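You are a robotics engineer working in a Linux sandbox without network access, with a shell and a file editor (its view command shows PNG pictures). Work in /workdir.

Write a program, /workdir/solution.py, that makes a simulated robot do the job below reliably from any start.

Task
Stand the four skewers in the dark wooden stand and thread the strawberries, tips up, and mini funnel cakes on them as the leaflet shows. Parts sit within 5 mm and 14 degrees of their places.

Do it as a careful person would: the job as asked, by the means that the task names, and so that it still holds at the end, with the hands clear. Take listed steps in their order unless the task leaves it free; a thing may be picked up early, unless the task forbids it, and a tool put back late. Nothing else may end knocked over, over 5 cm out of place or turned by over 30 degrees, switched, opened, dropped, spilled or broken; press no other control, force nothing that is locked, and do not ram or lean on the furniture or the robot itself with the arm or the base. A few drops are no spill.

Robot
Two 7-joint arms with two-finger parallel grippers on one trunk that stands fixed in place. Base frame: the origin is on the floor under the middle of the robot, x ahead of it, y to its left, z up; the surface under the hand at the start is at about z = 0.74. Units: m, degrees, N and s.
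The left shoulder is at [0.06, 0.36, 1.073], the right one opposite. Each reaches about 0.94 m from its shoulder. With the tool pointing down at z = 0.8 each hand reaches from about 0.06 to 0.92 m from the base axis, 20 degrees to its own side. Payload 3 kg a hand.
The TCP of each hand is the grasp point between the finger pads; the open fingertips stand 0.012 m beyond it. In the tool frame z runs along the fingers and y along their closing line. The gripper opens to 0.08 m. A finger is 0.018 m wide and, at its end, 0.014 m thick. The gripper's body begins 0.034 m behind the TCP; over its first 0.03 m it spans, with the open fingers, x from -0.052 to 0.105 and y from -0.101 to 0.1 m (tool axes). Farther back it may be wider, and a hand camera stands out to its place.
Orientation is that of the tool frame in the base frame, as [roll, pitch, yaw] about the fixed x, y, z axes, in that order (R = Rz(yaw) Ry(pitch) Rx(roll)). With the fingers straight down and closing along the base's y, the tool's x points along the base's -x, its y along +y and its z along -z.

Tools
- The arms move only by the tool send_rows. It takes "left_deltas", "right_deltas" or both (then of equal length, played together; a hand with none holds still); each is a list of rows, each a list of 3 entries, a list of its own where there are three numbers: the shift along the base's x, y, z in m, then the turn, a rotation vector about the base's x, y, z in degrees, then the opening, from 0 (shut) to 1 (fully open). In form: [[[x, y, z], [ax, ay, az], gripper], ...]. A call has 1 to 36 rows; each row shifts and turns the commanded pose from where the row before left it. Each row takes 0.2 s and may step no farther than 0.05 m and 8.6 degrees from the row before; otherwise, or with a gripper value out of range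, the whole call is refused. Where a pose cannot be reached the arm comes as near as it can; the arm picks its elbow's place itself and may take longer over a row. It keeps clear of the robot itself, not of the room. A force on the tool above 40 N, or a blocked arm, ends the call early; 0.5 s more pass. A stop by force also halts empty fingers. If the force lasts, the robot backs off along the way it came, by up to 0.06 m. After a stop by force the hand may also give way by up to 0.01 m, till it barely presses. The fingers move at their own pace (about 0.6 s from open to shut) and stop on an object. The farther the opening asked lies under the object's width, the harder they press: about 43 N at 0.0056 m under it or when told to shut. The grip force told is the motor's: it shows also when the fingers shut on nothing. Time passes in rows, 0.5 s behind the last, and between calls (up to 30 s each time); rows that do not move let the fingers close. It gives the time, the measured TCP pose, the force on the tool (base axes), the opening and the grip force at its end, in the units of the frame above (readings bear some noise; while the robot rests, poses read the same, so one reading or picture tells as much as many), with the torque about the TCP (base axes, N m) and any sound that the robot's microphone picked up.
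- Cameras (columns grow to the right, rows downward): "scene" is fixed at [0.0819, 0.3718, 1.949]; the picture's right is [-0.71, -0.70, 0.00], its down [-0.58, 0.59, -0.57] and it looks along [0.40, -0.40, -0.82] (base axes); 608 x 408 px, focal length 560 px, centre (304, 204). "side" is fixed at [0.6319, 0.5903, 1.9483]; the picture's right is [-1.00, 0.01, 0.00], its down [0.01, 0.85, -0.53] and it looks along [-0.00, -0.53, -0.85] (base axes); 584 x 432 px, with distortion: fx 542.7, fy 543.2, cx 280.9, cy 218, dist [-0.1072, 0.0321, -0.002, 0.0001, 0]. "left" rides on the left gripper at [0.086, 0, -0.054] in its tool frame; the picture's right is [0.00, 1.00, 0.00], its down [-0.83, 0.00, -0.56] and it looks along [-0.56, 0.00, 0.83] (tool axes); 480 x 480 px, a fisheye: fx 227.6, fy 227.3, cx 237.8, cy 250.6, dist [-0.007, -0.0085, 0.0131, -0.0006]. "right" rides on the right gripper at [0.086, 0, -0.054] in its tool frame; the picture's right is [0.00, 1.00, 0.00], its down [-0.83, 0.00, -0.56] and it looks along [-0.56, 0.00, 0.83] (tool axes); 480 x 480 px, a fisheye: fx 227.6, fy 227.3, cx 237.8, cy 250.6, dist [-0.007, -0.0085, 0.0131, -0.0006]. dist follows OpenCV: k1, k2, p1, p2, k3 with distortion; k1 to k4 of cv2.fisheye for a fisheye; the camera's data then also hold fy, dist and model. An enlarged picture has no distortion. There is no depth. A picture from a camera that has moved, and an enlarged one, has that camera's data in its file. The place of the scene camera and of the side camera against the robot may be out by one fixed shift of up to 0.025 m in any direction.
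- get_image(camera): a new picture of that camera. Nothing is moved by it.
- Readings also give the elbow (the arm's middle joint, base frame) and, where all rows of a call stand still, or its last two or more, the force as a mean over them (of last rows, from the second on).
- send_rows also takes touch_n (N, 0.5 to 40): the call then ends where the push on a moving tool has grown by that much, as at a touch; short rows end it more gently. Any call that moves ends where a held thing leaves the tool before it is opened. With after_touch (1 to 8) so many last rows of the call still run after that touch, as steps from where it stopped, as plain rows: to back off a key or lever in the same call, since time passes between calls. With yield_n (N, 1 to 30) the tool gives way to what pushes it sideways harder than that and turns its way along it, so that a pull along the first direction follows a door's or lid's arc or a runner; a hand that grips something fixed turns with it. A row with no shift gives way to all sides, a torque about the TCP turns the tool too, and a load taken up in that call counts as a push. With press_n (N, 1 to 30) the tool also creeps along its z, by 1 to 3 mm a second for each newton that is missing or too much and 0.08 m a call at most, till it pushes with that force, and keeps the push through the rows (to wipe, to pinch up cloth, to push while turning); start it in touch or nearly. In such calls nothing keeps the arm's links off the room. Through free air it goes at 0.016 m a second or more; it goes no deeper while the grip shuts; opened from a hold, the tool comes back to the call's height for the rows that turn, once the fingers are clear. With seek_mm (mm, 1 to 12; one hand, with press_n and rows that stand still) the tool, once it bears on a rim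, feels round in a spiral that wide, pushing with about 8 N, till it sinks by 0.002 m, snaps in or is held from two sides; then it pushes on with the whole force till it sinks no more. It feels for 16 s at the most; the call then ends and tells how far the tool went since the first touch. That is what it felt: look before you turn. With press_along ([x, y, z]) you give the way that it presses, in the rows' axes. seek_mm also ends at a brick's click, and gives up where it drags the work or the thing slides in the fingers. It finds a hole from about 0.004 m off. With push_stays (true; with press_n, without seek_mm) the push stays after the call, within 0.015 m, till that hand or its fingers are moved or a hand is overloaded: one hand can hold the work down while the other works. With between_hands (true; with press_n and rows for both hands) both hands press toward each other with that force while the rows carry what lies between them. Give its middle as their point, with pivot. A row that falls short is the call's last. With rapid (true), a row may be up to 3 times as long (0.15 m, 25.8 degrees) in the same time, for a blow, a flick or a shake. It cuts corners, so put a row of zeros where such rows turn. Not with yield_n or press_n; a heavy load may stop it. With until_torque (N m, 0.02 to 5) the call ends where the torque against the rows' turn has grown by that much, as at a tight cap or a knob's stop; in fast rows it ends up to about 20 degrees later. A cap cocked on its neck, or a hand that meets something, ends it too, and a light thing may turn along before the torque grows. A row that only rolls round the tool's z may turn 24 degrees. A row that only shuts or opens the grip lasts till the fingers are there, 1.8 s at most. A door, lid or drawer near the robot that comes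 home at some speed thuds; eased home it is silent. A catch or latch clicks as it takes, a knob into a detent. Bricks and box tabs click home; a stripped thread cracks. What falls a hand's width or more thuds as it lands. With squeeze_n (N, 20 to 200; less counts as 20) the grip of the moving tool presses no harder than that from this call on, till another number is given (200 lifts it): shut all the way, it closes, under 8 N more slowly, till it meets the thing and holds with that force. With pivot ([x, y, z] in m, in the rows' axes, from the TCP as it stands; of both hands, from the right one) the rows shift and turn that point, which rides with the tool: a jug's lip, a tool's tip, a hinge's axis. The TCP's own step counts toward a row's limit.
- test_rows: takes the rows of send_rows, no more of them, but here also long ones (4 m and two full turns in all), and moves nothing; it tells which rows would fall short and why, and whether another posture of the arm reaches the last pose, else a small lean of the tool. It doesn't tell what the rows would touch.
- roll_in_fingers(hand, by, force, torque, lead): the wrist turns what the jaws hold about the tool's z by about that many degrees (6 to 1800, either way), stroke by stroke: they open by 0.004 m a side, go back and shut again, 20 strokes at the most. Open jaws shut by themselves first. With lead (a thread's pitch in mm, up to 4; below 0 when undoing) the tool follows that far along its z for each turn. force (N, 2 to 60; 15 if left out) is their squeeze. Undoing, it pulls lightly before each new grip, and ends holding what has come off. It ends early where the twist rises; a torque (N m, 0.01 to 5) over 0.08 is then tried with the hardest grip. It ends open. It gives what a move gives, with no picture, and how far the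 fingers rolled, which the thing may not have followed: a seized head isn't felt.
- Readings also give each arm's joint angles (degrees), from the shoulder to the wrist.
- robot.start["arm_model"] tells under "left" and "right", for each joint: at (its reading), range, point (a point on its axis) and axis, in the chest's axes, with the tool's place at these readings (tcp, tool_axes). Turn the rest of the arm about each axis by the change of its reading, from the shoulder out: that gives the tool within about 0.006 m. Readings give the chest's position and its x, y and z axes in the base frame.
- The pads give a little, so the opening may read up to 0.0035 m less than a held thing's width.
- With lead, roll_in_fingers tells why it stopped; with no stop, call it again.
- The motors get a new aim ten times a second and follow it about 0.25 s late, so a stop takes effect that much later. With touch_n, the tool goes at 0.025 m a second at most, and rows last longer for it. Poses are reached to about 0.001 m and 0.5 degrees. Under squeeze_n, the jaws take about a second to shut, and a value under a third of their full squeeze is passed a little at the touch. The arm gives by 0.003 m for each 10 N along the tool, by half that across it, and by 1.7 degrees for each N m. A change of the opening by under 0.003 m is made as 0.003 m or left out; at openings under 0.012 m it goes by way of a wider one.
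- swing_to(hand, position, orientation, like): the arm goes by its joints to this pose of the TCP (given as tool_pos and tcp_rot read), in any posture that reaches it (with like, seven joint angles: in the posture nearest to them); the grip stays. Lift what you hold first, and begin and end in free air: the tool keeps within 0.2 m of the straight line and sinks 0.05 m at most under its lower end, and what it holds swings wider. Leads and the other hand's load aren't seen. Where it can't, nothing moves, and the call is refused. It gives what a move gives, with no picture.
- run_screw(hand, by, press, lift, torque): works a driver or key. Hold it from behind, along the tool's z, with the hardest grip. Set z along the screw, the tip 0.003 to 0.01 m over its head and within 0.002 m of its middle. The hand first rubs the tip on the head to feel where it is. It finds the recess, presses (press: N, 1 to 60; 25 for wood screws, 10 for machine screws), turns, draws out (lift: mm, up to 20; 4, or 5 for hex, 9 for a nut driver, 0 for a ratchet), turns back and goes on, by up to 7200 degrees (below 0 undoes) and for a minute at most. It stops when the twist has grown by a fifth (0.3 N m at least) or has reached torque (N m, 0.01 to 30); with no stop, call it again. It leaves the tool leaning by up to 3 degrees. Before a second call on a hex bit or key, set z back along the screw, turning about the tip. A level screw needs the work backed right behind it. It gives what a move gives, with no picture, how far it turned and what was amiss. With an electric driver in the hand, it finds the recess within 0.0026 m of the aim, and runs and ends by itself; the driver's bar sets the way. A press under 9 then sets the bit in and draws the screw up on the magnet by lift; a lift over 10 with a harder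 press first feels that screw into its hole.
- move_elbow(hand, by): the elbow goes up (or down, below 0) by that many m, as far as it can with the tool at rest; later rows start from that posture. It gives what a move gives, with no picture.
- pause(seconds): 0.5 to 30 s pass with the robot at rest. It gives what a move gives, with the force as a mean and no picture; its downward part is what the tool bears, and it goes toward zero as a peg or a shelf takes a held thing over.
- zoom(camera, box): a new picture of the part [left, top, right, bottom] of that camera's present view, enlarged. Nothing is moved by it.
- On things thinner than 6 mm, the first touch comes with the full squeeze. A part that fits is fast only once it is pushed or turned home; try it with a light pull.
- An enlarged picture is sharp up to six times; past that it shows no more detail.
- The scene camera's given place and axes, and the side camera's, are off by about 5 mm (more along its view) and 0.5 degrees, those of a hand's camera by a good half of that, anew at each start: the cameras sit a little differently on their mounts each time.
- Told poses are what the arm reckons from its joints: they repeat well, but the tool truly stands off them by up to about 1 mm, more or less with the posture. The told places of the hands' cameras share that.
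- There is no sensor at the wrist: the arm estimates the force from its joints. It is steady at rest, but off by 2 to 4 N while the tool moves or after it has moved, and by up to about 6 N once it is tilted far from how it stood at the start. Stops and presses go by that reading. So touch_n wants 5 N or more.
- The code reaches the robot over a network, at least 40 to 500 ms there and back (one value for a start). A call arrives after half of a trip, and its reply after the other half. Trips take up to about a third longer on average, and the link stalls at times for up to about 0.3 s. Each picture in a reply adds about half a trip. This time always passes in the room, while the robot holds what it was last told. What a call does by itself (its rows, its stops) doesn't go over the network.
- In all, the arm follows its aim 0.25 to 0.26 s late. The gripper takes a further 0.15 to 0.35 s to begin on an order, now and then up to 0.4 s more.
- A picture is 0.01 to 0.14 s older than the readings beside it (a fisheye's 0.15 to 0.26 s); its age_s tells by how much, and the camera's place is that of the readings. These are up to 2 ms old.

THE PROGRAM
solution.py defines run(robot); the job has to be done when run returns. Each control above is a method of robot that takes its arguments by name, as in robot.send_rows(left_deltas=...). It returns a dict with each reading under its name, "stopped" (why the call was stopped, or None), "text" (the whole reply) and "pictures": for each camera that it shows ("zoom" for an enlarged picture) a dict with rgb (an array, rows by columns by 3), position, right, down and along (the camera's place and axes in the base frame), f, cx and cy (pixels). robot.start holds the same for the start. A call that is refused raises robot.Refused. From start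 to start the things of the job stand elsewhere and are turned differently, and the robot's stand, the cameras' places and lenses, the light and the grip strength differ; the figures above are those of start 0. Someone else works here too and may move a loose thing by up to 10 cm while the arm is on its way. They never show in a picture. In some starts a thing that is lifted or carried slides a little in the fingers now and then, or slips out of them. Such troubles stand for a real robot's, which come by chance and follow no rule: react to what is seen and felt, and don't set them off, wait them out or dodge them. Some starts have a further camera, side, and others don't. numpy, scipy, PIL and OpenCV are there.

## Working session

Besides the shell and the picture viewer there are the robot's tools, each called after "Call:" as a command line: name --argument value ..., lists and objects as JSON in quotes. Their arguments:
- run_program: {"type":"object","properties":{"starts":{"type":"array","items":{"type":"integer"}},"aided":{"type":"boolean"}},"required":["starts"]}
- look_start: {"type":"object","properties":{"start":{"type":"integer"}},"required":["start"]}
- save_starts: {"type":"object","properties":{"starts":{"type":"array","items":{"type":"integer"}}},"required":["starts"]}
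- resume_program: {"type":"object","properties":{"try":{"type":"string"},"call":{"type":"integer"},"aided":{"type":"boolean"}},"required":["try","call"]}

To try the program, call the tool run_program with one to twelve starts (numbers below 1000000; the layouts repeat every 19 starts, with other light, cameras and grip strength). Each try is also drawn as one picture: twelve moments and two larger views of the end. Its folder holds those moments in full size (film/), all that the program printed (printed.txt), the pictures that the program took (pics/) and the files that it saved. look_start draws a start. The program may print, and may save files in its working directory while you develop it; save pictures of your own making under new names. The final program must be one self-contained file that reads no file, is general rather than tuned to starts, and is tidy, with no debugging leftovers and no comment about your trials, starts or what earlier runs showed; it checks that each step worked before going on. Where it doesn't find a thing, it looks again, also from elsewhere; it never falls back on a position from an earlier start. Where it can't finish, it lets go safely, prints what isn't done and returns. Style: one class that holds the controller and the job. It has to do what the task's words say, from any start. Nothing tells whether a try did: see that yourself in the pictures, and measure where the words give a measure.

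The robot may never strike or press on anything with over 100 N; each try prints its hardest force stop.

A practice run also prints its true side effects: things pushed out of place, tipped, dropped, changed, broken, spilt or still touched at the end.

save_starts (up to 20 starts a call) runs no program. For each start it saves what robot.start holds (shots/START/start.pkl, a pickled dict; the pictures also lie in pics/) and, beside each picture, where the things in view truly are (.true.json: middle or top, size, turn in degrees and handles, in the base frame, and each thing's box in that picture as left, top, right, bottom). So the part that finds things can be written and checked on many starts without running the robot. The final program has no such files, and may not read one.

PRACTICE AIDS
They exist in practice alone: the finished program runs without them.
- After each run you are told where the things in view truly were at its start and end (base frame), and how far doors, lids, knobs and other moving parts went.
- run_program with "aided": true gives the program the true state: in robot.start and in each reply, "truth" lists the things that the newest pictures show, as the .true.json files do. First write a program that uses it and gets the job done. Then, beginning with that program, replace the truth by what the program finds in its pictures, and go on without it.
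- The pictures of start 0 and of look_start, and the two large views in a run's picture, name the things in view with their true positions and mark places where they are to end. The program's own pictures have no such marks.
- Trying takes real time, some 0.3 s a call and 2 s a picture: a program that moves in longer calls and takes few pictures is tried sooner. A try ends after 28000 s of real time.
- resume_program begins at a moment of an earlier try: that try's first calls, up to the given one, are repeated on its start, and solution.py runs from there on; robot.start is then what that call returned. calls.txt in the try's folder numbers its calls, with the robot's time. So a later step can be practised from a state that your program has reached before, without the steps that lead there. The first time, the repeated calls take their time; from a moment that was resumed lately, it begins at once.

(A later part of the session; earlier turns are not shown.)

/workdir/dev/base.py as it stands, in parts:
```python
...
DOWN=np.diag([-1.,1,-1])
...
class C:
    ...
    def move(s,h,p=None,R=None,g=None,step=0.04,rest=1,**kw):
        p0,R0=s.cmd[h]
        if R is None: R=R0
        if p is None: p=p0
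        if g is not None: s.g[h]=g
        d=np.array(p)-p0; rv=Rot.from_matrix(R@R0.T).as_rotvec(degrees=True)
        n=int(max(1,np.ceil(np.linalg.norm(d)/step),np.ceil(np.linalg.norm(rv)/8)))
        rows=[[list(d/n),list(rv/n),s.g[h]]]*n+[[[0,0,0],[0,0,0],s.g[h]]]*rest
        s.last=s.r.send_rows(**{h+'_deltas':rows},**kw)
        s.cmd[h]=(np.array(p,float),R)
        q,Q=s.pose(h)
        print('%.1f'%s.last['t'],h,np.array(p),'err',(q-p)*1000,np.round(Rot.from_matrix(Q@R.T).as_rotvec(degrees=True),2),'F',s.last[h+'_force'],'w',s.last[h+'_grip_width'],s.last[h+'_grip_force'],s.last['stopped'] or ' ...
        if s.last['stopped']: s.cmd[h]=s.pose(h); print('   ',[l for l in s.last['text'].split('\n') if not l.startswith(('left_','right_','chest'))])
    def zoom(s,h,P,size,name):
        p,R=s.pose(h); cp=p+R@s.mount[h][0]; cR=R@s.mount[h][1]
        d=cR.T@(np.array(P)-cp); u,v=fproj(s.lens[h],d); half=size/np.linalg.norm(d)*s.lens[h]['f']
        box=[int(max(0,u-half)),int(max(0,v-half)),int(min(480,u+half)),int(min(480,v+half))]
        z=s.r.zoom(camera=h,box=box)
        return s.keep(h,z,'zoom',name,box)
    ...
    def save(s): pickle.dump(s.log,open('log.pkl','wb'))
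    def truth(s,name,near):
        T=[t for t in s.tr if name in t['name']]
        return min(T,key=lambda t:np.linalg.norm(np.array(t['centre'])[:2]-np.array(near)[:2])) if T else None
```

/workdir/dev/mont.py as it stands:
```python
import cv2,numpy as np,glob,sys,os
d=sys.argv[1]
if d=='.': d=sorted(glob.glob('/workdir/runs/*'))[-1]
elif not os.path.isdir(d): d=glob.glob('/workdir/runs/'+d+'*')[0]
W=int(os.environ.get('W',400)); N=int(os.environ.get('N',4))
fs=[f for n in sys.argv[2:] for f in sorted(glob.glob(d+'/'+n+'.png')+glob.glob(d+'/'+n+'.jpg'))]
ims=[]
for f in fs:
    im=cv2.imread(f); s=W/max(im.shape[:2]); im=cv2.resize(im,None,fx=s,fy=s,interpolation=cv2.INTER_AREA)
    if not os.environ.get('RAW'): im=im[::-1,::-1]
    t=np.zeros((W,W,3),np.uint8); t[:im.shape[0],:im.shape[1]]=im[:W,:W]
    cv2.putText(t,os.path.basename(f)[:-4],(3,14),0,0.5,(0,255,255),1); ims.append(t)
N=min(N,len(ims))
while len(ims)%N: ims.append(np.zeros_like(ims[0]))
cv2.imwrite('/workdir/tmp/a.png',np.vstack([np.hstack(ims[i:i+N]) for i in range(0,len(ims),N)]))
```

Call:
run_program --starts '[0]' --aided true

```text
start 0: the program ran to its end; ended at 75 s after 49 calls; force stops 0; side effects: none; picture: runs/005_start0/film.png
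truly, at the start (base frame, m): bamboo skewer middle [0.6, -0.075, 0.818], turned -90.0 degrees; cored strawberry middle [0.533, 0.02, 0.763], turned -136.0 degrees; mini funnel cake middle [0.516, -0.332, 0.748], turned -105.0 degrees; cored strawberry middle [0.621, 0.041, 0.769], turned 99.0 degrees; bamboo skewer middle [0.6, -0.145, 0.818], turned -90.0 degrees; mini funnel cake middle [0.588, -0.445, 0.76], turned -175.0 degrees; cored strawberry middle [0.64, 0.246, 0.769], turned -172.0 degrees; mini funnel cake middle [0.652, -0.533, 0.76], turned -157.0 degrees; bamboo skewer middle [0.6, -0.215, 0.818], turned -90.0 degrees; mini funnel cake middle [0.666, -0.423, 0.76], turned 102.0 degrees; cored strawberry middle [0.842, 0.081, 0.769], turned 72.0 degrees; mini funnel cake middle [0.843, -0.496, 0.76], turned -36.0 degrees; bamboo skewer middle [0.6, -0.285, 0.818], turned -90.0 degrees; cored strawberry middle [0.683, 0.046, 0.769], turned -7.0 degrees; mini funnel cake middle [0.737, -0.597, 0.76], turned -48.0 degrees; cored strawberry middle [0.767, 0.141, 0.769], turned -138.0 degrees
truly, at the end (base frame, m): bamboo skewer middle [0.798, 0.07, 0.762], turned 71.0 degrees; cored strawberry middle [0.533, 0.02, 0.763], turned -136.0 degrees; mini funnel cake middle [0.516, -0.332, 0.748], turned -105.0 degrees; cored strawberry middle [0.621, 0.041, 0.769], turned 99.0 degrees; bamboo skewer middle [0.739, -0.142, 0.828], turned -90.0 degrees; mini funnel cake middle [0.588, -0.445, 0.76], turned -175.0 degrees; cored strawberry middle [0.64, 0.246, 0.769], turned -172.0 degrees; mini funnel cake middle [0.652, -0.533, 0.76], turned -157.0 degrees; bamboo skewer middle [0.739, -0.217, 0.828], turned -90.0 degrees; mini funnel cake middle [0.666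, -0.423, 0.76], turned 102.0 degrees; cored strawberry middle [0.842, 0.081, 0.769], turned 72.0 degrees; mini funnel cake middle [0.843, -0.496, 0.76], turned -36.0 degrees; bamboo skewer middle [0.739, -0.293, 0.828], turned -90.0 degrees; cored strawberry middle [0.683, 0.046, 0.769], turned -7.0 degrees; mini funnel cake middle [0.737, -0.597, 0.76], turned -48.0 degrees; cored strawberry middle [0.767, 0.141, 0.769], turned -138.0 degrees
] F [0.2, -0.9, 1.3] w 0.0319 0.1 
62.0 right [ 0.6   -0.075  0.86 ] err [-0.2  0.1 -0.1] [-0.1  0.1  0.3] F [0.4, -0.6, 1.1] w 0.0061 42.6 
64.0 right [ 0.6   -0.075  0.92 ] err [-0.9 -0.2 -0.1] [-0.2  0.1  0.3] F [0.3, -0.8, 1.8] w 0.0061 43.2 
65.7 right [ 0.736  -0.0665  0.914 ] err [ 0.  -0.4 -0.2] [-0.2  0.1  0.4] F [1.0, -0.9, 1.0] w 0.0061 43.2 
67.0 right [ 0.736  -0.0665  0.899 ] err [ 0.1 -0.3  0.2] [-0.1  0.1  0.3] F [0.8, -0.8, 0.6] w 0.0061 42.5 
68.9 right [ 0.736  -0.0665  0.854 ] err [ 0.1 -0.5 39.6] [-0.1  0.2  0.3] F [0.2, -1.0, 1.7] w 0.0061 43.1 stopped in row 4 (right hand): the force on the tool changed by as much as was asked; the commanded pose now lies on the row's line, as far along as the tool got
    ['t: 68.9', "right joints allow a turn about the tool's z of: [100.0, -250.0]", "stopped in row 4 (right hand): the force on the tool changed by as much as was asked; the commanded pose now lies on the row's line, as far along as the tool got"]
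[{'name': 'bamboo skewer', 'centre': [0.736, -0.068, 0.852], 'size': [0.027, 0.027, 0.132], 'yaw': -90.0, 'tilt': 0, 'foot_top_z': [0.786, 0.918]}, {'name': 'bamboo skewer', 'centre': [0.739, -0.142, 0.828], 'size': [0.027, 0.027, 0.132], 'yaw': -90.0, 'tilt': 0, 'foot_top_z': [0.762, 0.894]}, {'name': 'bamboo skewer', 'centre': [0.739, -0.217, 0.828], 'size': [0.027, 0.027, 0.132], 'yaw': -90.0, 'tilt': 0, 'foot_top_z': [0.762, 0.894]}, {'name': 'bamboo skewer', 'centre': [0.739, -0.293, 0.828], 'size': [0.027, 0.027, 0.132], 'yaw': -90.0, 'tilt': 0, 'foot_top_z': [0.762, 0.894]}]
71.5 right [ 0.7361 -0.067   0.8936] err [0.  0.1 0. ] [ 0.  -0.1  0. ] F [0.3, -1.1, 1.7] w 0.0319 0.1 
72.8 right [ 0.7361 -0.067   0.9636] err [-0.5  0.3  0.3] [ 0.  -0.1  0. ] F [1.0, -0.8, 1.5] w 0.0319 0.1 
74.7 right [ 0.64 -0.18  0.95] err [-0.8  0.2  0. ] [ 0.  -0.1  0. ] F [-0.2, -0.3, 1.3] w 0.0319 0.1 
[{'name': 'bamboo skewer', 'centre': [0.798, 0.07, 0.762], 'size': [0.027, 0.027, 0.132], 'yaw': 71.0, 'tilt': 97, 'foot_top_z': [0.736, 0.788]}, {'name': 'bamboo skewer', 'centre': [0.739, -0.142, 0.828], 'size': [0.027, 0.027, 0.132], 'yaw': -90.0, 'tilt': 0, 'foot_top_z': [0.762, 0.894]}, {'name': 'bamboo skewer', 'centre': [0.739, -0.217, 0.828], 'size': [0.027, 0.027, 0.132], 'yaw': -90.0, 'tilt': 0, 'foot_top_z': [0.762, 0.894]}, {'name': 'bamboo skewer', 'centre': [0.739, -0.293, 0.828], 'size': [0.027, 0.027, 0.132], 'yaw': -90.0, 'tilt': 0, 'foot_top_z': [0.762, 0.894]}]
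real 120.18403697013855
```

```bash
cd /workdir; python3 dev/mont.py . sk_pre sk_held 'sk_over*' 'sk_in*' all; head -24 runs/005*/printed.txt | cut -c1-250
```

```text
1.9 left [0.5  0.35 1.05] err [ 0.1 -0.8 -0.1] [0.  0.  0.1] F [0.3, 1.3, -0.9] w 0.08 0.0 
3.8 right [ 0.6   -0.285  0.93 ] err [ 0.2 -0.1 -0.3] [ 0.1  0.1 -0. ] F [0.4, -0.7, 1.4] w 0.0321 0.0 
5.2 right [ 0.6   -0.285  0.86 ] err [-0.2  0.1 -0.1] [ 0.1  0.1 -0.1] F [0.8, -0.1, 1.9] w 0.0321 0.1 
8.3 right [ 0.6   -0.285  0.86 ] err [-0.2  0.1  0.1] [ 0.1  0.1 -0.1] F [0.8, -0.1, 2.0] w 0.0061 42.7 
10.3 right [ 0.6   -0.285  0.92 ] err [-0.4  0.3  0.1] [ 0.1  0.1 -0. ] F [0.7, -0.7, 1.7] w 0.0061 42.5 
12.6 right [ 0.738  -0.2915  0.914 ] err [-0.4  0.1 -0.4] [ 0.1  0.1 -0. ] F [1.4, -0.6, 0.4] w 0.0061 42.8 
13.7 right [ 0.738  -0.2915  0.899 ] err [0.  0.2 0.1] [ 0.1  0.1 -0.1] F [0.8, -0.5, 1.6] w 0.0061 43.7 
16.9 right [ 0.738  -0.2915  0.854 ] err [ 0.5 -0.1 16.2] [ 0.1  0.1 -0.1] F [0.2, -0.3, 2.3] w 0.0061 43.2 stopped in row 10 (right hand): the force on the tool changed by as much as was asked; the commanded pose now lies on the row's line, as far a
    ['t: 16.9', "right joints allow a turn about the tool's z of: [140.0, -240.0]", "stopped in row 10 (right hand): the force on the tool changed by as much as was asked; the commanded pose now lies on the row's line, as far along as the tool got"]
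[{'name': 'bamboo skewer', 'centre': [0.739, -0.293, 0.828], 'size': [0.027, 0.027, 0.132], 'yaw': -90.0, 'tilt': 0, 'foot_top_z': [0.762, 0.894]}]
19.5 right [ 0.7385 -0.2916  0.8702] err [0.  0.  0.1] [0. 0. 0.] F [0.3, -0.2, 2.4] w 0.0319 0.0 
20.9 right [ 0.7385 -0.2916  0.9402] err [-1.   0.4  0. ] [-0.   0.   0.1] F [0.8, -1.5, 0.7] w 0.0319 0.0 
22.7 right [ 0.6   -0.215  0.93 ] err [-0.3  0.4  0.6] [ 0. -0. -0.] F [0.5, -0.2, 1.6] w 0.0319 0.0 
24.0 right [ 0.6   -0.215  0.86 ] err [-0.2  0.5  0.1] [ 0.   0.1 -0. ] F [0.3, -0.5, 1.2] w 0.0319 0.0 
26.8 right [ 0.6   -0.215  0.86 ] err [-0.3  0.6  0.1] [-0.3 -0.2 -0. ] F [0.1, -0.2, 0.8] w 0.0061 42.7 
28.8 right [ 0.6   -0.215  0.92 ] err [-0.6  0.7  0.1] [-0.3 -0.2 -0. ] F [0.6, -0.7, 0.6] w 0.0061 42.5 
30.6 right [ 0.739  -0.2165  0.914 ] err [-0.3  0.7 -0.5] [-0.3 -0.2 -0. ] F [-0.3, -1.2, 0.8] w 0.0061 43.2 
31.7 right [ 0.739  -0.2165  0.899 ] err [-0.7  0.7  0. ] [-0.3 -0.2 -0. ] F [0.2, 0.3, 0.6] w 0.0061 42.9 
35.0 right [ 0.739  -0.2165  0.854 ] err [ 0.   0.7 16.3] [-0.3 -0.2 -0. ] F [-0.1, 0.0, 1.7] w 0.0061 42.9 stopped in row 10 (right hand): the force on the tool changed by as much as was asked; the commanded pose now lies on the row's line, as far a
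    ['t: 35.0', "right joints allow a turn about the tool's z of: [130.0, -250.0]", "stopped in row 10 (right hand): the force on the tool changed by as much as was asked; the commanded pose now lies on the row's line, as far along as the tool got"]
[{'name': 'bamboo skewer', 'centre': [0.739, -0.217, 0.828], 'size': [0.027, 0.027, 0.132], 'yaw': -90.0, 'tilt': 0, 'foot_top_z': [0.762, 0.894]}, {'name': 'bamboo skewer', 'centre': [0.739, -0.293, 0.828], 'size': [0.027, 0.027, 0.132], 'yaw': -90.
37.5 right [ 0.739  -0.2158  0.8703] err [ 0.  -0.3  0. ] [ 0.   0.  -0.1] F [-0.2, -0.2, 1.2] w 0.0319 0.0 
38.9 right [ 0.739  -0.2158  0.9403] err [-0.4 -0.1 -0.2] [0. 0. 0.] F [-0.3, 0.2, 1.3] w 0.0319 0.1 
40.6 right [ 0.6   -0.145  0.93 ] err [-0.8 -0.5 -0.5] [ 0.1 -0.1 -0.1] F [0.7, -0.9, 0.5] w 0.0319 0.1 
```

View /workdir/tmp/a.png

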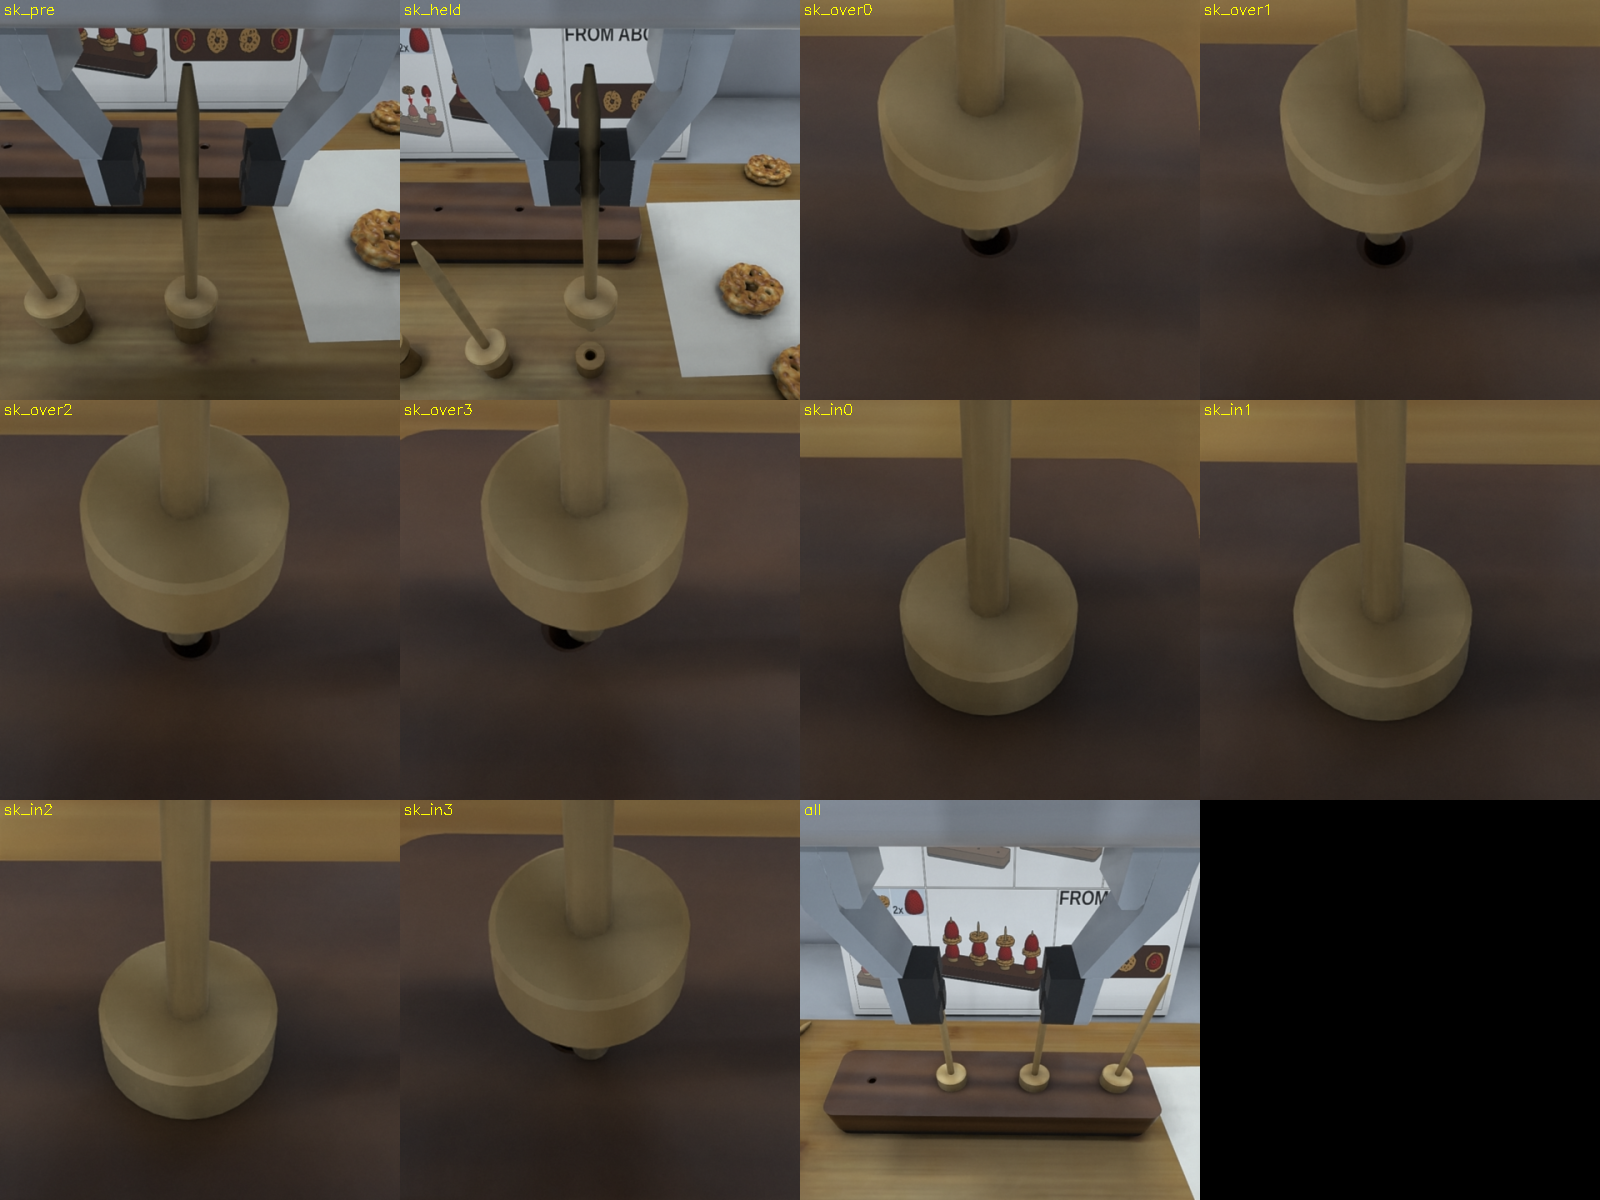

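```bash
cd /workdir; sed -i "s/if s.last\['stopped'\]: s.cmd\[h\]=s.pose(h); print.*/if s.last['stopped'] or np.linalg.norm(q-p)>0.004: s.cmd[h]=s.pose(h)\n        x=[l for l in s.last['text'].split('\\\\n') if not l.startswith(('t:','left_','right_','chest','right joints','left joints','stopped'))]\n        if x: print('   ',x)/; s/s.last\['stopped'\] or '')/(s.last['stopped'] or '')[:70])/" dev/base.py
cat > dev/e4.py <<'EOF'
def run(robot):
    c=C(robot); t0=time.time()
    tips=[np.array([0.7392,-0.18+d,0.894]) for d in (-.1125,-.0375,.0375,.1125)]
    h='right'
    def show(n):
        print('   ',[(t['centre'],t['tilt'],t['size']) for t in c.tr if n in t['name'] and abs(t['centre'][0]-0.739)<0.03 and -0.32<t['centre'][1]<-0.04])
    for k,(n,P,zg,j,off) in enumerate([('berry',(0.621,0.041),0.768,0,(0,0)),('cake',(0.666,-0.423),0.7655,1,(0,0)),('cake',(0.652,-0.533),0.7655,0,(0.002,0)),('berry',(0.683,0.046),0.768,1,(0.,0.002))]):
        P=np.array([*P,zg])
        c.move(h,[*c.cmd[h][0][:2],0.96],DOWN,g=0.9)
        c.move(h,[*P[:2],0.96],DOWN)
        c.move(h,P+[0,0,0.04]); c.move(h,P,step=0.02)
        c.zoom(h,P,0.04,f'f{k}_pre')
        c.move(h,g=0.,rest=10,squeeze_n=20)
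        c.move(h,[*P[:2],0.96])
        c.zoom(h,[*P[:2],0.96],0.04,f'f{k}_held')
        T=tips[j]+[*off,0]; b=zg-0.752
        c.move(h,T+[0,0,0.066]); c.move(h,T+[0,0,b+0.004],step=0.02)
        c.zoom(h,T+[0,0,0.005],0.04,f'f{k}_over')
        c.move(h,T+[0,0,-0.030],step=0.004,touch_n=5)
        c.zoom(h,c.cmd[h][0],0.04,f'f{k}_on'); show(n)
        w=c.last[h+'_grip_width']
        c.move(h,g=(w+0.012)/0.08,rest=6)
        c.zoom(h,T+[0,0,-0.05],0.06,f'f{k}_rel'); show(n); show('skewer')
    c.move(h,[*c.cmd[h][0][:2],0.96],DOWN,g=0.9)
    c.move(h,[0.64,-0.2,0.93])
    c.zoom(h,[0.738,-0.25,0.84],0.07,'all')
    c.save(); print('real',time.time()-t0)
EOF
cat dev/base.py dev/e4.py > solution.py
```

```text
(no output)
```

Call:
resume_program --try "005_start0" --call 48 --aided true

```text
start 0: the program ran to its end; ended at 183 s after 65 calls; force stops 0; side effects: skewer berry broken; skewer cake broken; skewer cake broken; picture: runs/006_start0/film.png
truly, at the start (base frame, m): bamboo skewer middle [0.6, -0.075, 0.818], turned -90.0 degrees; cored strawberry middle [0.533, 0.02, 0.763], turned -136.0 degrees; mini funnel cake middle [0.516, -0.332, 0.748], turned -105.0 degrees; cored strawberry middle [0.621, 0.041, 0.769], turned 99.0 degrees; bamboo skewer middle [0.6, -0.145, 0.818], turned -90.0 degrees; mini funnel cake middle [0.588, -0.445, 0.76], turned -175.0 degrees; cored strawberry middle [0.64, 0.246, 0.769], turned -172.0 degrees; mini funnel cake middle [0.652, -0.533, 0.76], turned -157.0 degrees; bamboo skewer middle [0.6, -0.215, 0.818], turned -90.0 degrees; mini funnel cake middle [0.666, -0.423, 0.76], turned 102.0 degrees; cored strawberry middle [0.842, 0.081, 0.769], turned 72.0 degrees; mini funnel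 cake middle [0.843, -0.496, 0.76], turned -36.0 degrees; bamboo skewer middle [0.6, -0.285, 0.818], turned -90.0 degrees; cored strawberry middle [0.683, 0.046, 0.769], turned -7.0 degrees; mini funnel cake middle [0.737, -0.597, 0.76], turned -48.0 degrees; cored strawberry middle [0.767, 0.141, 0.769], turned -138.0 degrees
truly, at the end (base frame, m): bamboo skewer middle [0.798, 0.07, 0.762], turned 71.0 degrees; cored strawberry middle [0.533, 0.02, 0.763], turned -136.0 degrees; mini funnel cake middle [0.516, -0.332, 0.748], turned -105.0 degrees; cored strawberry middle [0.739, -0.294, 0.815], turned 97.0 degrees; bamboo skewer middle [0.739, -0.142, 0.828], turned -90.0 degrees; mini funnel cake middle [0.588, -0.445, 0.76], turned -175.0 degrees; cored strawberry middle [0.64, 0.246, 0.769], turned -172.0 degrees; mini funnel cake middle [0.74, -0.294, 0.84], turned -159.0 degrees; bamboo skewer middle [0.74, -0.218, 0.828], turned -89.0 degrees; mini funnel cake middle [0.74, -0.218, 0.806], turned 87.0 degrees; cored strawberry middle [0.842, 0.081, 0.769], turned 72.0 degrees; mini funnel cake middle [0.843, -0.496, 0.76], turned -36.0 degrees; bamboo skewer middle [0.739, -0.294, 0.828], turned -91.0 degrees; cored strawberry middle [0.739, -0.218, 0.831], turned -6.0 degrees; mini funnel cake middle [0.737, -0.597, 0.76], turned -48.0 degrees; cored strawberry middle [0.767, 0.141, 0.769], turned -138.0 degrees
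] [ 0.1  0.1 -0. ] F [0.0, -1.3, 0.7] w 0.0319 16.7 
146.3 right [ 0.7412 -0.2925  0.9115] err [-0.1 -0.3 -0.3] [ 0.   0.1 -0.1] F [-0.1, -0.9, 1.0] w 0.0319 16.6 
148.6 right [ 0.7412 -0.2925  0.864 ] err [ 0.  -0.3 32.8] [ 0.1  0.1 -0.1] F [-0.2, -0.3, 1.4] w 0.0319 17.0 stopped in row 6 (right hand): the force on the tool changed by as muc
    [([0.741, -0.294, 0.891], 0, [0.052, 0.052, 0.016]), ([0.74, -0.218, 0.806], 0, [0.052, 0.052, 0.016])]
151.7 right [ 0.7412 -0.2928  0.8968] err [0.  0.1 0.1] [0. 0. 0.] F [-0.1, -0.4, 1.3] w 0.0439 0.0 
    [([0.74, -0.294, 0.84], 0, [0.052, 0.052, 0.016]), ([0.74, -0.218, 0.806], 0, [0.052, 0.052, 0.016])]
    [([0.739, -0.142, 0.828], 0, [0.027, 0.027, 0.132]), ([0.74, -0.218, 0.828], 0, [0.027, 0.027, 0.132]), ([0.739, -0.294, 0.828], 0, [0.027, 0.027, 0.132])]
153.4 right [ 0.7412 -0.2928  0.96  ] err [-0.7 -0.2 -0.2] [ 0.1  0.1 -0.1] F [0.5, 0.1, 0.3] w 0.0718 0.0 
156.3 right [0.683 0.046 0.96 ] err [-0.6 -0.4 -0.5] [-0.2 -0.1  0.2] F [0.4, -0.4, 1.3] w 0.0718 0.1 
158.1 right [0.683 0.046 0.808] err [-0.4 -0.4 -0.6] [-0.2 -0.1  0.2] F [-0.1, -0.8, 1.5] w 0.0718 0.2 
159.7 right [0.683 0.046 0.768] err [-0.2 -0.6  0.5] [-0.2 -0.1  0.2] F [0.0, -1.4, 1.7] w 0.0718 0.0 
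165.4 right [0.683 0.046 0.768] err [-0.2 -0.6  0.6] [-0.2 -0.1  0.2] F [0.0, -1.3, 1.6] w 0.0315 17.3 
167.4 right [0.683 0.046 0.96 ] err [-0.4 -0.4  0.3] [-0.2 -0.1  0.2] F [0.3, -1.1, 0.8] w 0.0315 16.8 
170.1 right [ 0.7392 -0.2155  0.96  ] err [-0.6 -1.2  0.4] [-0.2 -0.2  0.2] F [-0.3, -0.7, 0.4] w 0.0315 16.3 
171.7 right [ 0.7392 -0.2155  0.914 ] err [-0.6 -1.1  0.1] [-0.2 -0.2  0.2] F [-0.2, -0.9, 0.6] w 0.0315 16.8 
175.7 right [ 0.7392 -0.2155  0.864 ] err [-0.5 -1.1  1.1] [-0.2 -0.2  0.2] F [-0.4, 0.5, 0.1] w 0.0315 16.5 
    [([0.739, -0.294, 0.815], 0, [0.038, 0.036, 0.034]), ([0.739, -0.218, 0.866], 0, [0.038, 0.036, 0.034])]
178.7 right [ 0.7392 -0.2155  0.864 ] err [-0.5 -1.1  1.3] [-0.2 -0.2  0.2] F [-0.4, 0.4, 0.4] w 0.0435 0.0 
    [([0.739, -0.294, 0.815], 0, [0.038, 0.036, 0.034]), ([0.739, -0.218, 0.831], 0, [0.038, 0.036, 0.034])]
    [([0.739, -0.142, 0.828], 0, [0.027, 0.027, 0.132]), ([0.74, -0.218, 0.828], 0, [0.027, 0.027, 0.132]), ([0.739, -0.294, 0.828], 0, [0.027, 0.027, 0.132])]
180.6 right [ 0.7392 -0.2155  0.96  ] err [-1.1 -0.5  1. ] [-0.2 -0.2  0.2] F [0.5, -1.2, 1.7] w 0.0716 0.1 
182.2 right [ 0.64 -0.2   0.93] err [-1.3 -0.6  1.1] [-0.2 -0.3  0.2] F [0.4, -0.9, 0.9] w 0.0716 0.1 
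real 182.3088095188141
```

```bash
cd /workdir; W=320 N=5 python3 dev/mont.py . f0_pre f0_held f0_over f0_on f0_rel f1_pre f1_held f1_over f1_on f1_rel f2_pre f2_held f2_over f2_on f2_rel f3_held f3_over f3_on f3_rel all;  head -34 runs/006*/printed.txt | cut -c1-220
```

```text
76.6 right [ 0.6392 -0.18    0.96  ] err [0.2 0.5 0. ] [-0.2  0.1 -0.1] F [0.1, -0.8, 1.9] w 0.072 0.1 
78.9 right [0.621 0.041 0.96 ] err [0.5 0.8 0. ] [-0.2  0.2 -0.1] F [-0.2, 0.7, 1.4] w 0.072 0.0 
80.7 right [0.621 0.041 0.808] err [ 0.3  0.2 -0.3] [ 0.   0.2 -0.2] F [0.3, -1.6, 1.4] w 0.072 0.0 
82.2 right [0.621 0.041 0.768] err [ 0.2  0.4 -0.2] [ 0.   0.2 -0.2] F [0.2, -0.6, 1.2] w 0.072 0.0 
88.0 right [0.621 0.041 0.768] err [ 0.3  0.4 -0.1] [ 0.   0.2 -0.2] F [0.2, -0.7, 1.2] w 0.0293 17.8 
90.1 right [0.621 0.041 0.96 ] err [0.6 0.8 0.1] [ 0.   0.2 -0.1] F [-0.4, -1.1, 0.2] w 0.0293 17.7 
93.3 right [ 0.7392 -0.2925  0.96  ] err [-0.1 -0.3 -0.2] [ 0.   0.1 -0.1] F [0.0, -1.4, 1.4] w 0.0293 17.9 
94.8 right [ 0.7392 -0.2925  0.914 ] err [ 0.1 -0.2 -0.3] [ 0.   0.1 -0.1] F [1.4, -1.0, 1.3] w 0.0293 17.3 
99.1 right [ 0.7392 -0.2925  0.864 ] err [0.1 0.  0.5] [ 0.   0.1 -0.1] F [0.2, -1.2, 1.5] w 0.0293 17.1 
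    [([0.739, -0.294, 0.866], 0, [0.038, 0.036, 0.034])]
102.1 right [ 0.7392 -0.2925  0.864 ] err [0.1 0.1 0.8] [ 0.   0.1 -0.1] F [0.3, -1.2, 1.8] w 0.0412 0.1 
    [([0.739, -0.294, 0.815], 0, [0.038, 0.036, 0.034])]
    [([0.739, -0.142, 0.828], 0, [0.027, 0.027, 0.132]), ([0.739, -0.217, 0.828], 0, [0.027, 0.027, 0.132]), ([0.739, -0.294, 0.828], 0, [0.027, 0.027, 0.132])]
104.0 right [ 0.7392 -0.2925  0.96  ] err [-0.1  0.1  1.1] [ 0.   0.1 -0.1] F [0.2, -0.9, 2.3] w 0.0724 0.0 
105.8 right [ 0.666 -0.423  0.96 ] err [0.  0.3 0.6] [ 0.  -0.  -0.1] F [0.4, -1.6, 1.1] w 0.0724 0.0 
107.6 right [ 0.666  -0.423   0.8055] err [0.2 0.2 0.7] [ 0.   0.1 -0.1] F [1.0, -0.9, 1.2] w 0.0724 0.1 
109.2 right [ 0.666  -0.423   0.7655] err [0.2 0.2 1. ] [ 0.   0.1 -0.2] F [-0.4, -0.8, 1.6] w 0.0724 0.1 
115.2 right [ 0.666  -0.423   0.7655] err [0.4 0.4 1.3] [ 0.  -0.  -0.1] F [-0.7, -0.9, 3.7] w 0.0279 16.3 
117.2 right [ 0.666 -0.423  0.96 ] err [-0.3  0.4  1.2] [ 0.   0.1 -0.1] F [-1.0, -0.6, 1.3] w 0.0256 16.4 
119.8 right [ 0.7392 -0.2175  0.96  ] err [-0.2  0.4  0.8] [ 0.1  0.1 -0.1] F [-0.7, 0.1, 1.1] w 0.0256 17.2 
121.3 right [ 0.7392 -0.2175  0.9115] err [-0.1  0.1  0.1] [ 0.1  0.1 -0.1] F [0.9, -0.6, 1.5] w 0.0256 16.2 
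123.5 right [ 0.7392 -0.2175  0.864 ] err [ 0.5  0.4 36.4] [ 0.1  0.1 -0.1] F [1.0, -0.9, 1.8] w 0.0256 16.8 stopped in row 5 (right hand): the force on the tool changed by as muc
    [([0.74, -0.218, 0.894], 0, [0.052, 0.052, 0.016])]
126.5 right [ 0.7397 -0.2171  0.9004] err [0. 0. 0.] [0. 0. 0.] F [1.0, -1.1, 1.6] w 0.0376 0.0 
    [([0.739, -0.218, 0.809], 7, [0.052, 0.052, 0.016])]
    [([0.739, -0.142, 0.828], 0, [0.027, 0.027, 0.132]), ([0.739, -0.218, 0.828], 0, [0.027, 0.027, 0.132]), ([0.739, -0.294, 0.828], 0, [0.027, 0.027, 0.132])]
128.2 right [ 0.7397 -0.2171  0.96  ] err [-0.5 -0.5  0.4] [ 0.1  0.1 -0.1] F [-0.7, 0.4, 0.9] w 0.0716 0.1 
131.2 right [ 0.652 -0.533  0.96 ] err [ 0.1 -0.7  0.1] [ 0.   0.1 -0.1] F [0.8, -1.4, 1.2] w 0.0716 0.2 
132.9 right [ 0.652  -0.533   0.8055] err [ 0.2 -0.2 -0.3] [ 0.   0.1 -0.1] F [0.8, -0.8, 0.5] w 0.0716 0.1 
134.5 right [ 0.652  -0.533   0.7655] err [ 0.3 -0.8  0.3] [ 0.   0.1 -0.1] F [0.9, -1.0, 1.2] w 0.0716 0.1 
139.9 right [ 0.652  -0.533   0.7655] err [ 0.3 -0.9  0.7] [ 0.  -0.  -0.1] F [0.9, -1.1, 1.4] w 0.0325 19.1 
142.0 right [ 0.652 -0.533  0.96 ] err [ 0.1 -1.1  0.6] [ 0.   0.1 -0.1] F [0.5, -1.4, -0.2] w 0.0319 16.7 
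144.8 right [ 0.7412 -0.2925  0.96  ] err [ 0.1  0.2 -0.1] [ 0.1  0.1 -0. ] F [0.0, -1.3, 0.7] w 0.0319 16.7 
146.3 right [ 0.7412 -0.2925  0.9115] err [-0.1 -0.3 -0.3] [ 0.   0.1 -0.1] F [-0.1, -0.9, 1.0] w 0.0319 16.6 
```

View /workdir/tmp/a.png

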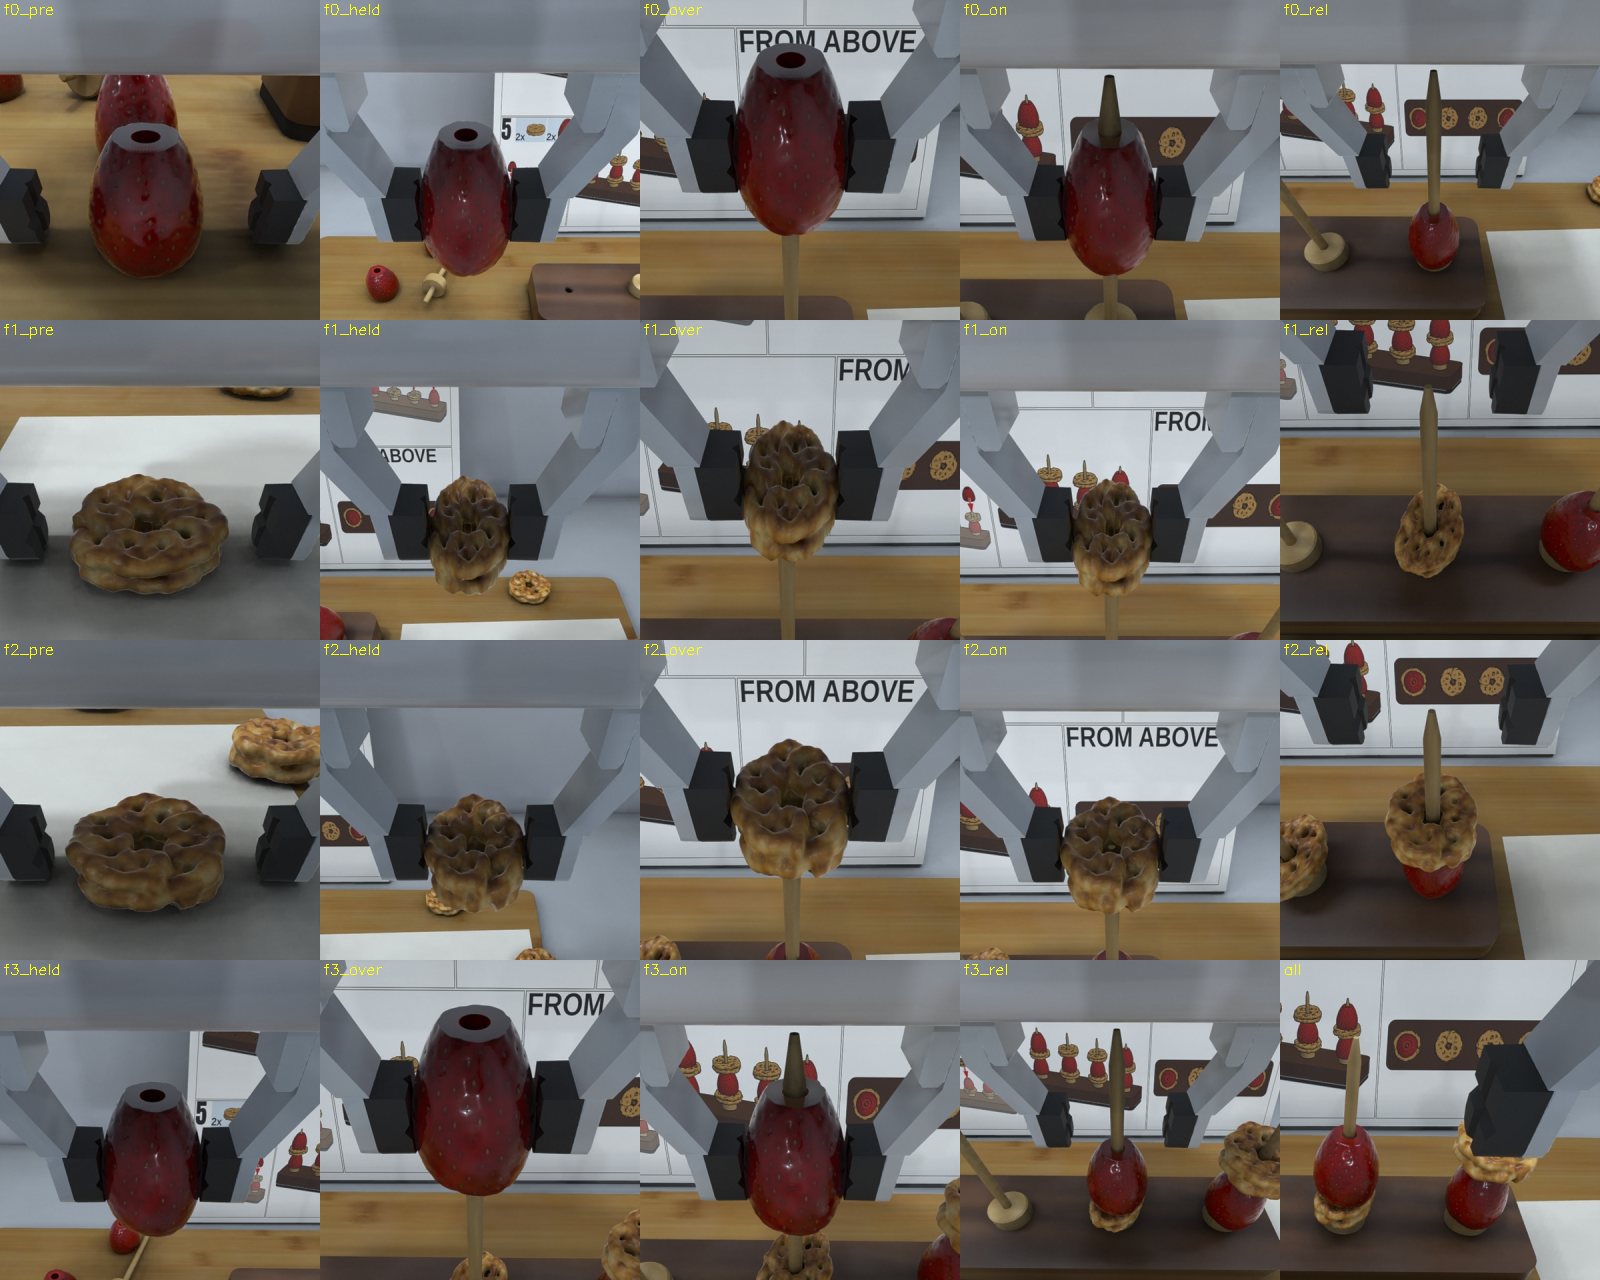

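```bash
cd /workdir; cat > dev/e5.py <<'EOF'
def run(robot):
    c=C(robot); t0=time.time()
    def grip(h,w,rest=2):
        c.g[h]=w/0.08
        c.last=robot.send_rows(**{h+'_deltas':[[[0,0,0],[0,0,0],w/0.08]]*rest})
        return '%.1f>%.1f:%.1fN'%(w*1000,c.last[h+'_grip_width']*1000,c.last[h+'_grip_force'])
    for k,(h,P,zg,ws) in enumerate([('left',(0.640,0.246),0.768,[40,38.5,37.5,36.5,35.5,34.5,33.5]),('left',(0.683,0.046),0.768,[39,38,37,36,35,34]),('right',(0.666,-0.423),0.7655,[54,52,51,50,49,48,47,46,45]),('right',(0.652,-0.533),0.7655,[53,51,50,49,48,47,46,44,42])]):
        P=np.array([*P,zg])
        c.move(h,[*c.cmd[h][0][:2],0.9],DOWN,g=0.9)
        c.move(h,[*P[:2],0.82],DOWN); c.move(h,P,step=0.02)
        t=c.last['t']; out=[]
        for w in ws:
            a=grip(h,w/1000+0.005); out.append(grip(h,w/1000))
        print(out,c.last['t']-t)
        c.zoom(h,P,0.04,f'f{k}_held')
        print([grip(h,w/1000+d) for d in (0,0.001,0.002,0.002,0.0005,0.008)])
        print([grip(h,w/1000+0.005),grip(h,w/1000+0.008)])
        c.move(h,g=0.9); c.zoom(h,P,0.04,f'f{k}_after')
        print(c.truth('',P))
    c.save(); print('real',time.time()-t0)
EOF
cat dev/base.py dev/e5.py > solution.py
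```

```text
(no output)
```

Call:
run_program --starts '[0]' --aided true

```text
start 0: the program ran to its end; ended at 173 s after 118 calls; force stops 0; side effects: skewer berry broken; skewer cake broken; skewer berry broken; picture: runs/007_start0/film.png
truly, at the start (base frame, m): bamboo skewer middle [0.6, -0.075, 0.818], turned -90.0 degrees; cored strawberry middle [0.533, 0.02, 0.763], turned -136.0 degrees; mini funnel cake middle [0.516, -0.332, 0.748], turned -105.0 degrees; cored strawberry middle [0.621, 0.041, 0.769], turned 99.0 degrees; bamboo skewer middle [0.6, -0.145, 0.818], turned -90.0 degrees; mini funnel cake middle [0.588, -0.445, 0.76], turned -175.0 degrees; cored strawberry middle [0.64, 0.246, 0.769], turned -172.0 degrees; mini funnel cake middle [0.652, -0.533, 0.76], turned -157.0 degrees; bamboo skewer middle [0.6, -0.215, 0.818], turned -90.0 degrees; mini funnel cake middle [0.666, -0.423, 0.76], turned 102.0 degrees; cored strawberry middle [0.842, 0.081, 0.769], turned 72.0 degrees; mini funnel cake middle [0.843, -0.496, 0.76], turned -36.0 degrees; bamboo skewer middle [0.6, -0.285, 0.818], turned -90.0 degrees; cored strawberry middle [0.683, 0.046, 0.769], turned -7.0 degrees; mini funnel cake middle [0.737, -0.597, 0.76], turned -48.0 degrees; cored strawberry middle [0.767, 0.141, 0.769], turned -138.0 degrees
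truly, at the end (base frame, m): bamboo skewer middle [0.6, -0.075, 0.818], turned -90.0 degrees; cored strawberry middle [0.533, 0.02, 0.763], turned -136.0 degrees; mini funnel cake middle [0.516, -0.332, 0.748], turned -105.0 degrees; cored strawberry middle [0.621, 0.041, 0.769], turned 99.0 degrees; bamboo skewer middle [0.6, -0.145, 0.818], turned -90.0 degrees; mini funnel cake middle [0.588, -0.445, 0.76], turned -175.0 degrees; cored strawberry middle [0.64, 0.245, 0.769], turned -172.0 degrees; mini funnel cake middle [0.653, -0.533, 0.76], turned -165.0 degrees; bamboo skewer middle [0.6, -0.215, 0.818], turned -90.0 degrees; mini funnel cake middle [0.667, -0.423, 0.76], turned 105.0 degrees; cored strawberry middle [0.842, 0.081, 0.769], turned 72.0 degrees; mini funnel cake middle [0.843, -0.496, 0.76], turned -36.0 degrees; bamboo skewer middle [0.6, -0.285, 0.818], turned -90.0 degrees; cored strawberry middle [0.683, 0.046, 0.769], turned -7.0 degrees; mini funnel cake middle [0.737, -0.597, 0.76], turned -48.0 degrees; cored strawberry middle [0.767, 0.141, 0.769], turned -138.0 degrees
] err [ 0.5 -0.3  0. ] [0.  0.  0.1] F [0.1, 0.9, 1.0] w 0.0716 0.0 
48.5 left [0.683 0.046 0.768] err [ 0.4 -0.3 -0.4] [0.  0.  0.1] F [0.0, 1.1, 1.7] w 0.0716 0.0 
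['39.0>38.8:0.0N', '38.0>37.8:0.2N', '37.0>36.9:0.7N', '36.0>35.3:5.1N', '35.0>34.6:2.9N', '34.0>34.4:0.1N'] 17.599999999999994
['34.0>34.4:0.1N', '35.0>34.4:0.1N', '36.0>34.4:0.0N', '36.0>34.4:0.0N', '34.5>34.4:0.1N', '42.0>42.4:0.1N']
['39.0>39.3:0.0N', '42.0>42.4:0.1N']
78.4 left [0.683 0.046 0.768] err [ 0.6  0.  -0.3] [0.  0.  0.1] F [0.1, 1.2, 1.7] w 0.0724 0.0 
{'name': 'cored strawberry', 'centre': [0.683, 0.046, 0.769], 'size': [0.038, 0.036, 0.034], 'yaw': -7.0, 'tilt': 0, 'foot_top_z': [0.752, 0.786]}
80.3 right [ 0.587  -0.3744  0.9   ] err [-0.7  0.8 -0.4] [0.1 0.  0.1] F [0.3, -0.4, 1.6] w 0.072 0.0 
82.1 right [ 0.666 -0.423  0.82 ] err [-0.2  0.2 -0.6] [ 0.1 -0.  -0. ] F [0.2, -0.6, 0.9] w 0.072 0.0 
83.6 right [ 0.666  -0.423   0.7655] err [-0.2  0.6 -0.2] [0.1 0.  0.1] F [0.7, -0.7, 1.5] w 0.072 0.1 
['54.0>54.0:0.1N', '52.0>52.1:0.1N', '51.0>50.9:0.1N', '50.0>50.0:0.7N', '49.0>47.9:2.8N', '48.0>46.5:2.0N', '47.0>47.3:3.2N', '46.0>46.7:5.3N', '45.0>46.2:4.8N'] 26.60000000000001
['45.0>44.5:4.1N', '46.0>44.5:3.7N', '47.0>46.9:4.2N', '47.0>47.1:4.3N', '45.5>44.8:4.3N', '53.0>53.2:0.1N']
['50.0>50.3:0.0N', '53.0>53.2:0.1N']
123.4 right [ 0.666  -0.423   0.7655] err [0.1 0.7 0.4] [ 0.1 -0.1  0. ] F [0.5, -0.9, 1.3] w 0.0722 0.1 
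{'name': 'mini funnel cake', 'centre': [0.667, -0.423, 0.76], 'size': [0.052, 0.052, 0.016], 'yaw': 105.0, 'tilt': 0, 'foot_top_z': [0.752, 0.768]}
125.6 right [ 0.666 -0.423  0.9  ] err [0.5 0.7 0.8] [ 0.1 -0.1  0.1] F [-0.4, -1.3, 0.6] w 0.0722 0.0 
127.5 right [ 0.652 -0.533  0.82 ] err [-0.4  0.8 -0.2] [ 0.1 -0.1  0. ] F [0.5, -1.2, 0.6] w 0.0722 0.0 
129.1 right [ 0.652  -0.533   0.7655] err [0.3 0.9 0.7] [ 0.1 -0.1  0. ] F [0.6, -0.5, 1.0] w 0.0722 0.0 
['53.0>53.2:0.0N', '51.0>51.9:0.2N', '50.0>49.8:0.5N', '49.0>47.9:1.9N', '48.0>47.5:1.7N', '47.0>40.3:12.9N', '46.0>46.2:1.9N', '44.0>42.9:3.2N', '42.0>41.0:6.5N'] 28.30000000000001
['42.0>41.0:6.7N', '43.0>42.2:4.7N', '44.0>37.8:14.9N', '44.0>44.1:0.4N', '42.5>41.8:3.4N', '50.0>49.8:0.0N']
['47.0>46.9:0.6N', '50.0>50.0:0.1N']
172.0 right [ 0.652  -0.533   0.7655] err [0.4 1.  1.6] [ 0.1 -0.1  0.1] F [0.9, -0.8, 1.3] w 0.0718 0.0 
{'name': 'mini funnel cake', 'centre': [0.653, -0.533, 0.76], 'size': [0.052, 0.052, 0.016], 'yaw': -165.0, 'tilt': 0, 'foot_top_z': [0.752, 0.768]}
real 280.0953209400177
```

```bash
cd /workdir; grep -v err runs/007*/printed.txt | head -8 | cut -c1-260
```

```text
['40.0>40.1:0.2N', '38.5>38.0:0.0N', '37.5>38.0:0.1N', '36.5>36.5:2.3N', '35.5>30.2:20.1N', '34.5>34.8:0.0N', '33.5>33.6:0.2N'] 25.0
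['33.5>33.6:0.0N', '34.5>33.6:0.6N', '35.5>33.6:0.2N', '35.5>33.6:0.6N', '34.0>33.6:0.5N', '41.5>41.6:0.0N']
['38.5>38.8:0.0N', '41.5>41.6:0.0N']
['39.0>38.8:0.0N', '38.0>37.8:0.2N', '37.0>36.9:0.7N', '36.0>35.3:5.1N', '35.0>34.6:2.9N', '34.0>34.4:0.1N'] 17.599999999999994
['34.0>34.4:0.1N', '35.0>34.4:0.1N', '36.0>34.4:0.0N', '36.0>34.4:0.0N', '34.5>34.4:0.1N', '42.0>42.4:0.1N']
['39.0>39.3:0.0N', '42.0>42.4:0.1N']
['54.0>54.0:0.1N', '52.0>52.1:0.1N', '51.0>50.9:0.1N', '50.0>50.0:0.7N', '49.0>47.9:2.8N', '48.0>46.5:2.0N', '47.0>47.3:3.2N', '46.0>46.7:5.3N', '45.0>46.2:4.8N'] 26.60000000000001
['45.0>44.5:4.1N', '46.0>44.5:3.7N', '47.0>46.9:4.2N', '47.0>47.1:4.3N', '45.5>44.8:4.3N', '53.0>53.2:0.1N']
```

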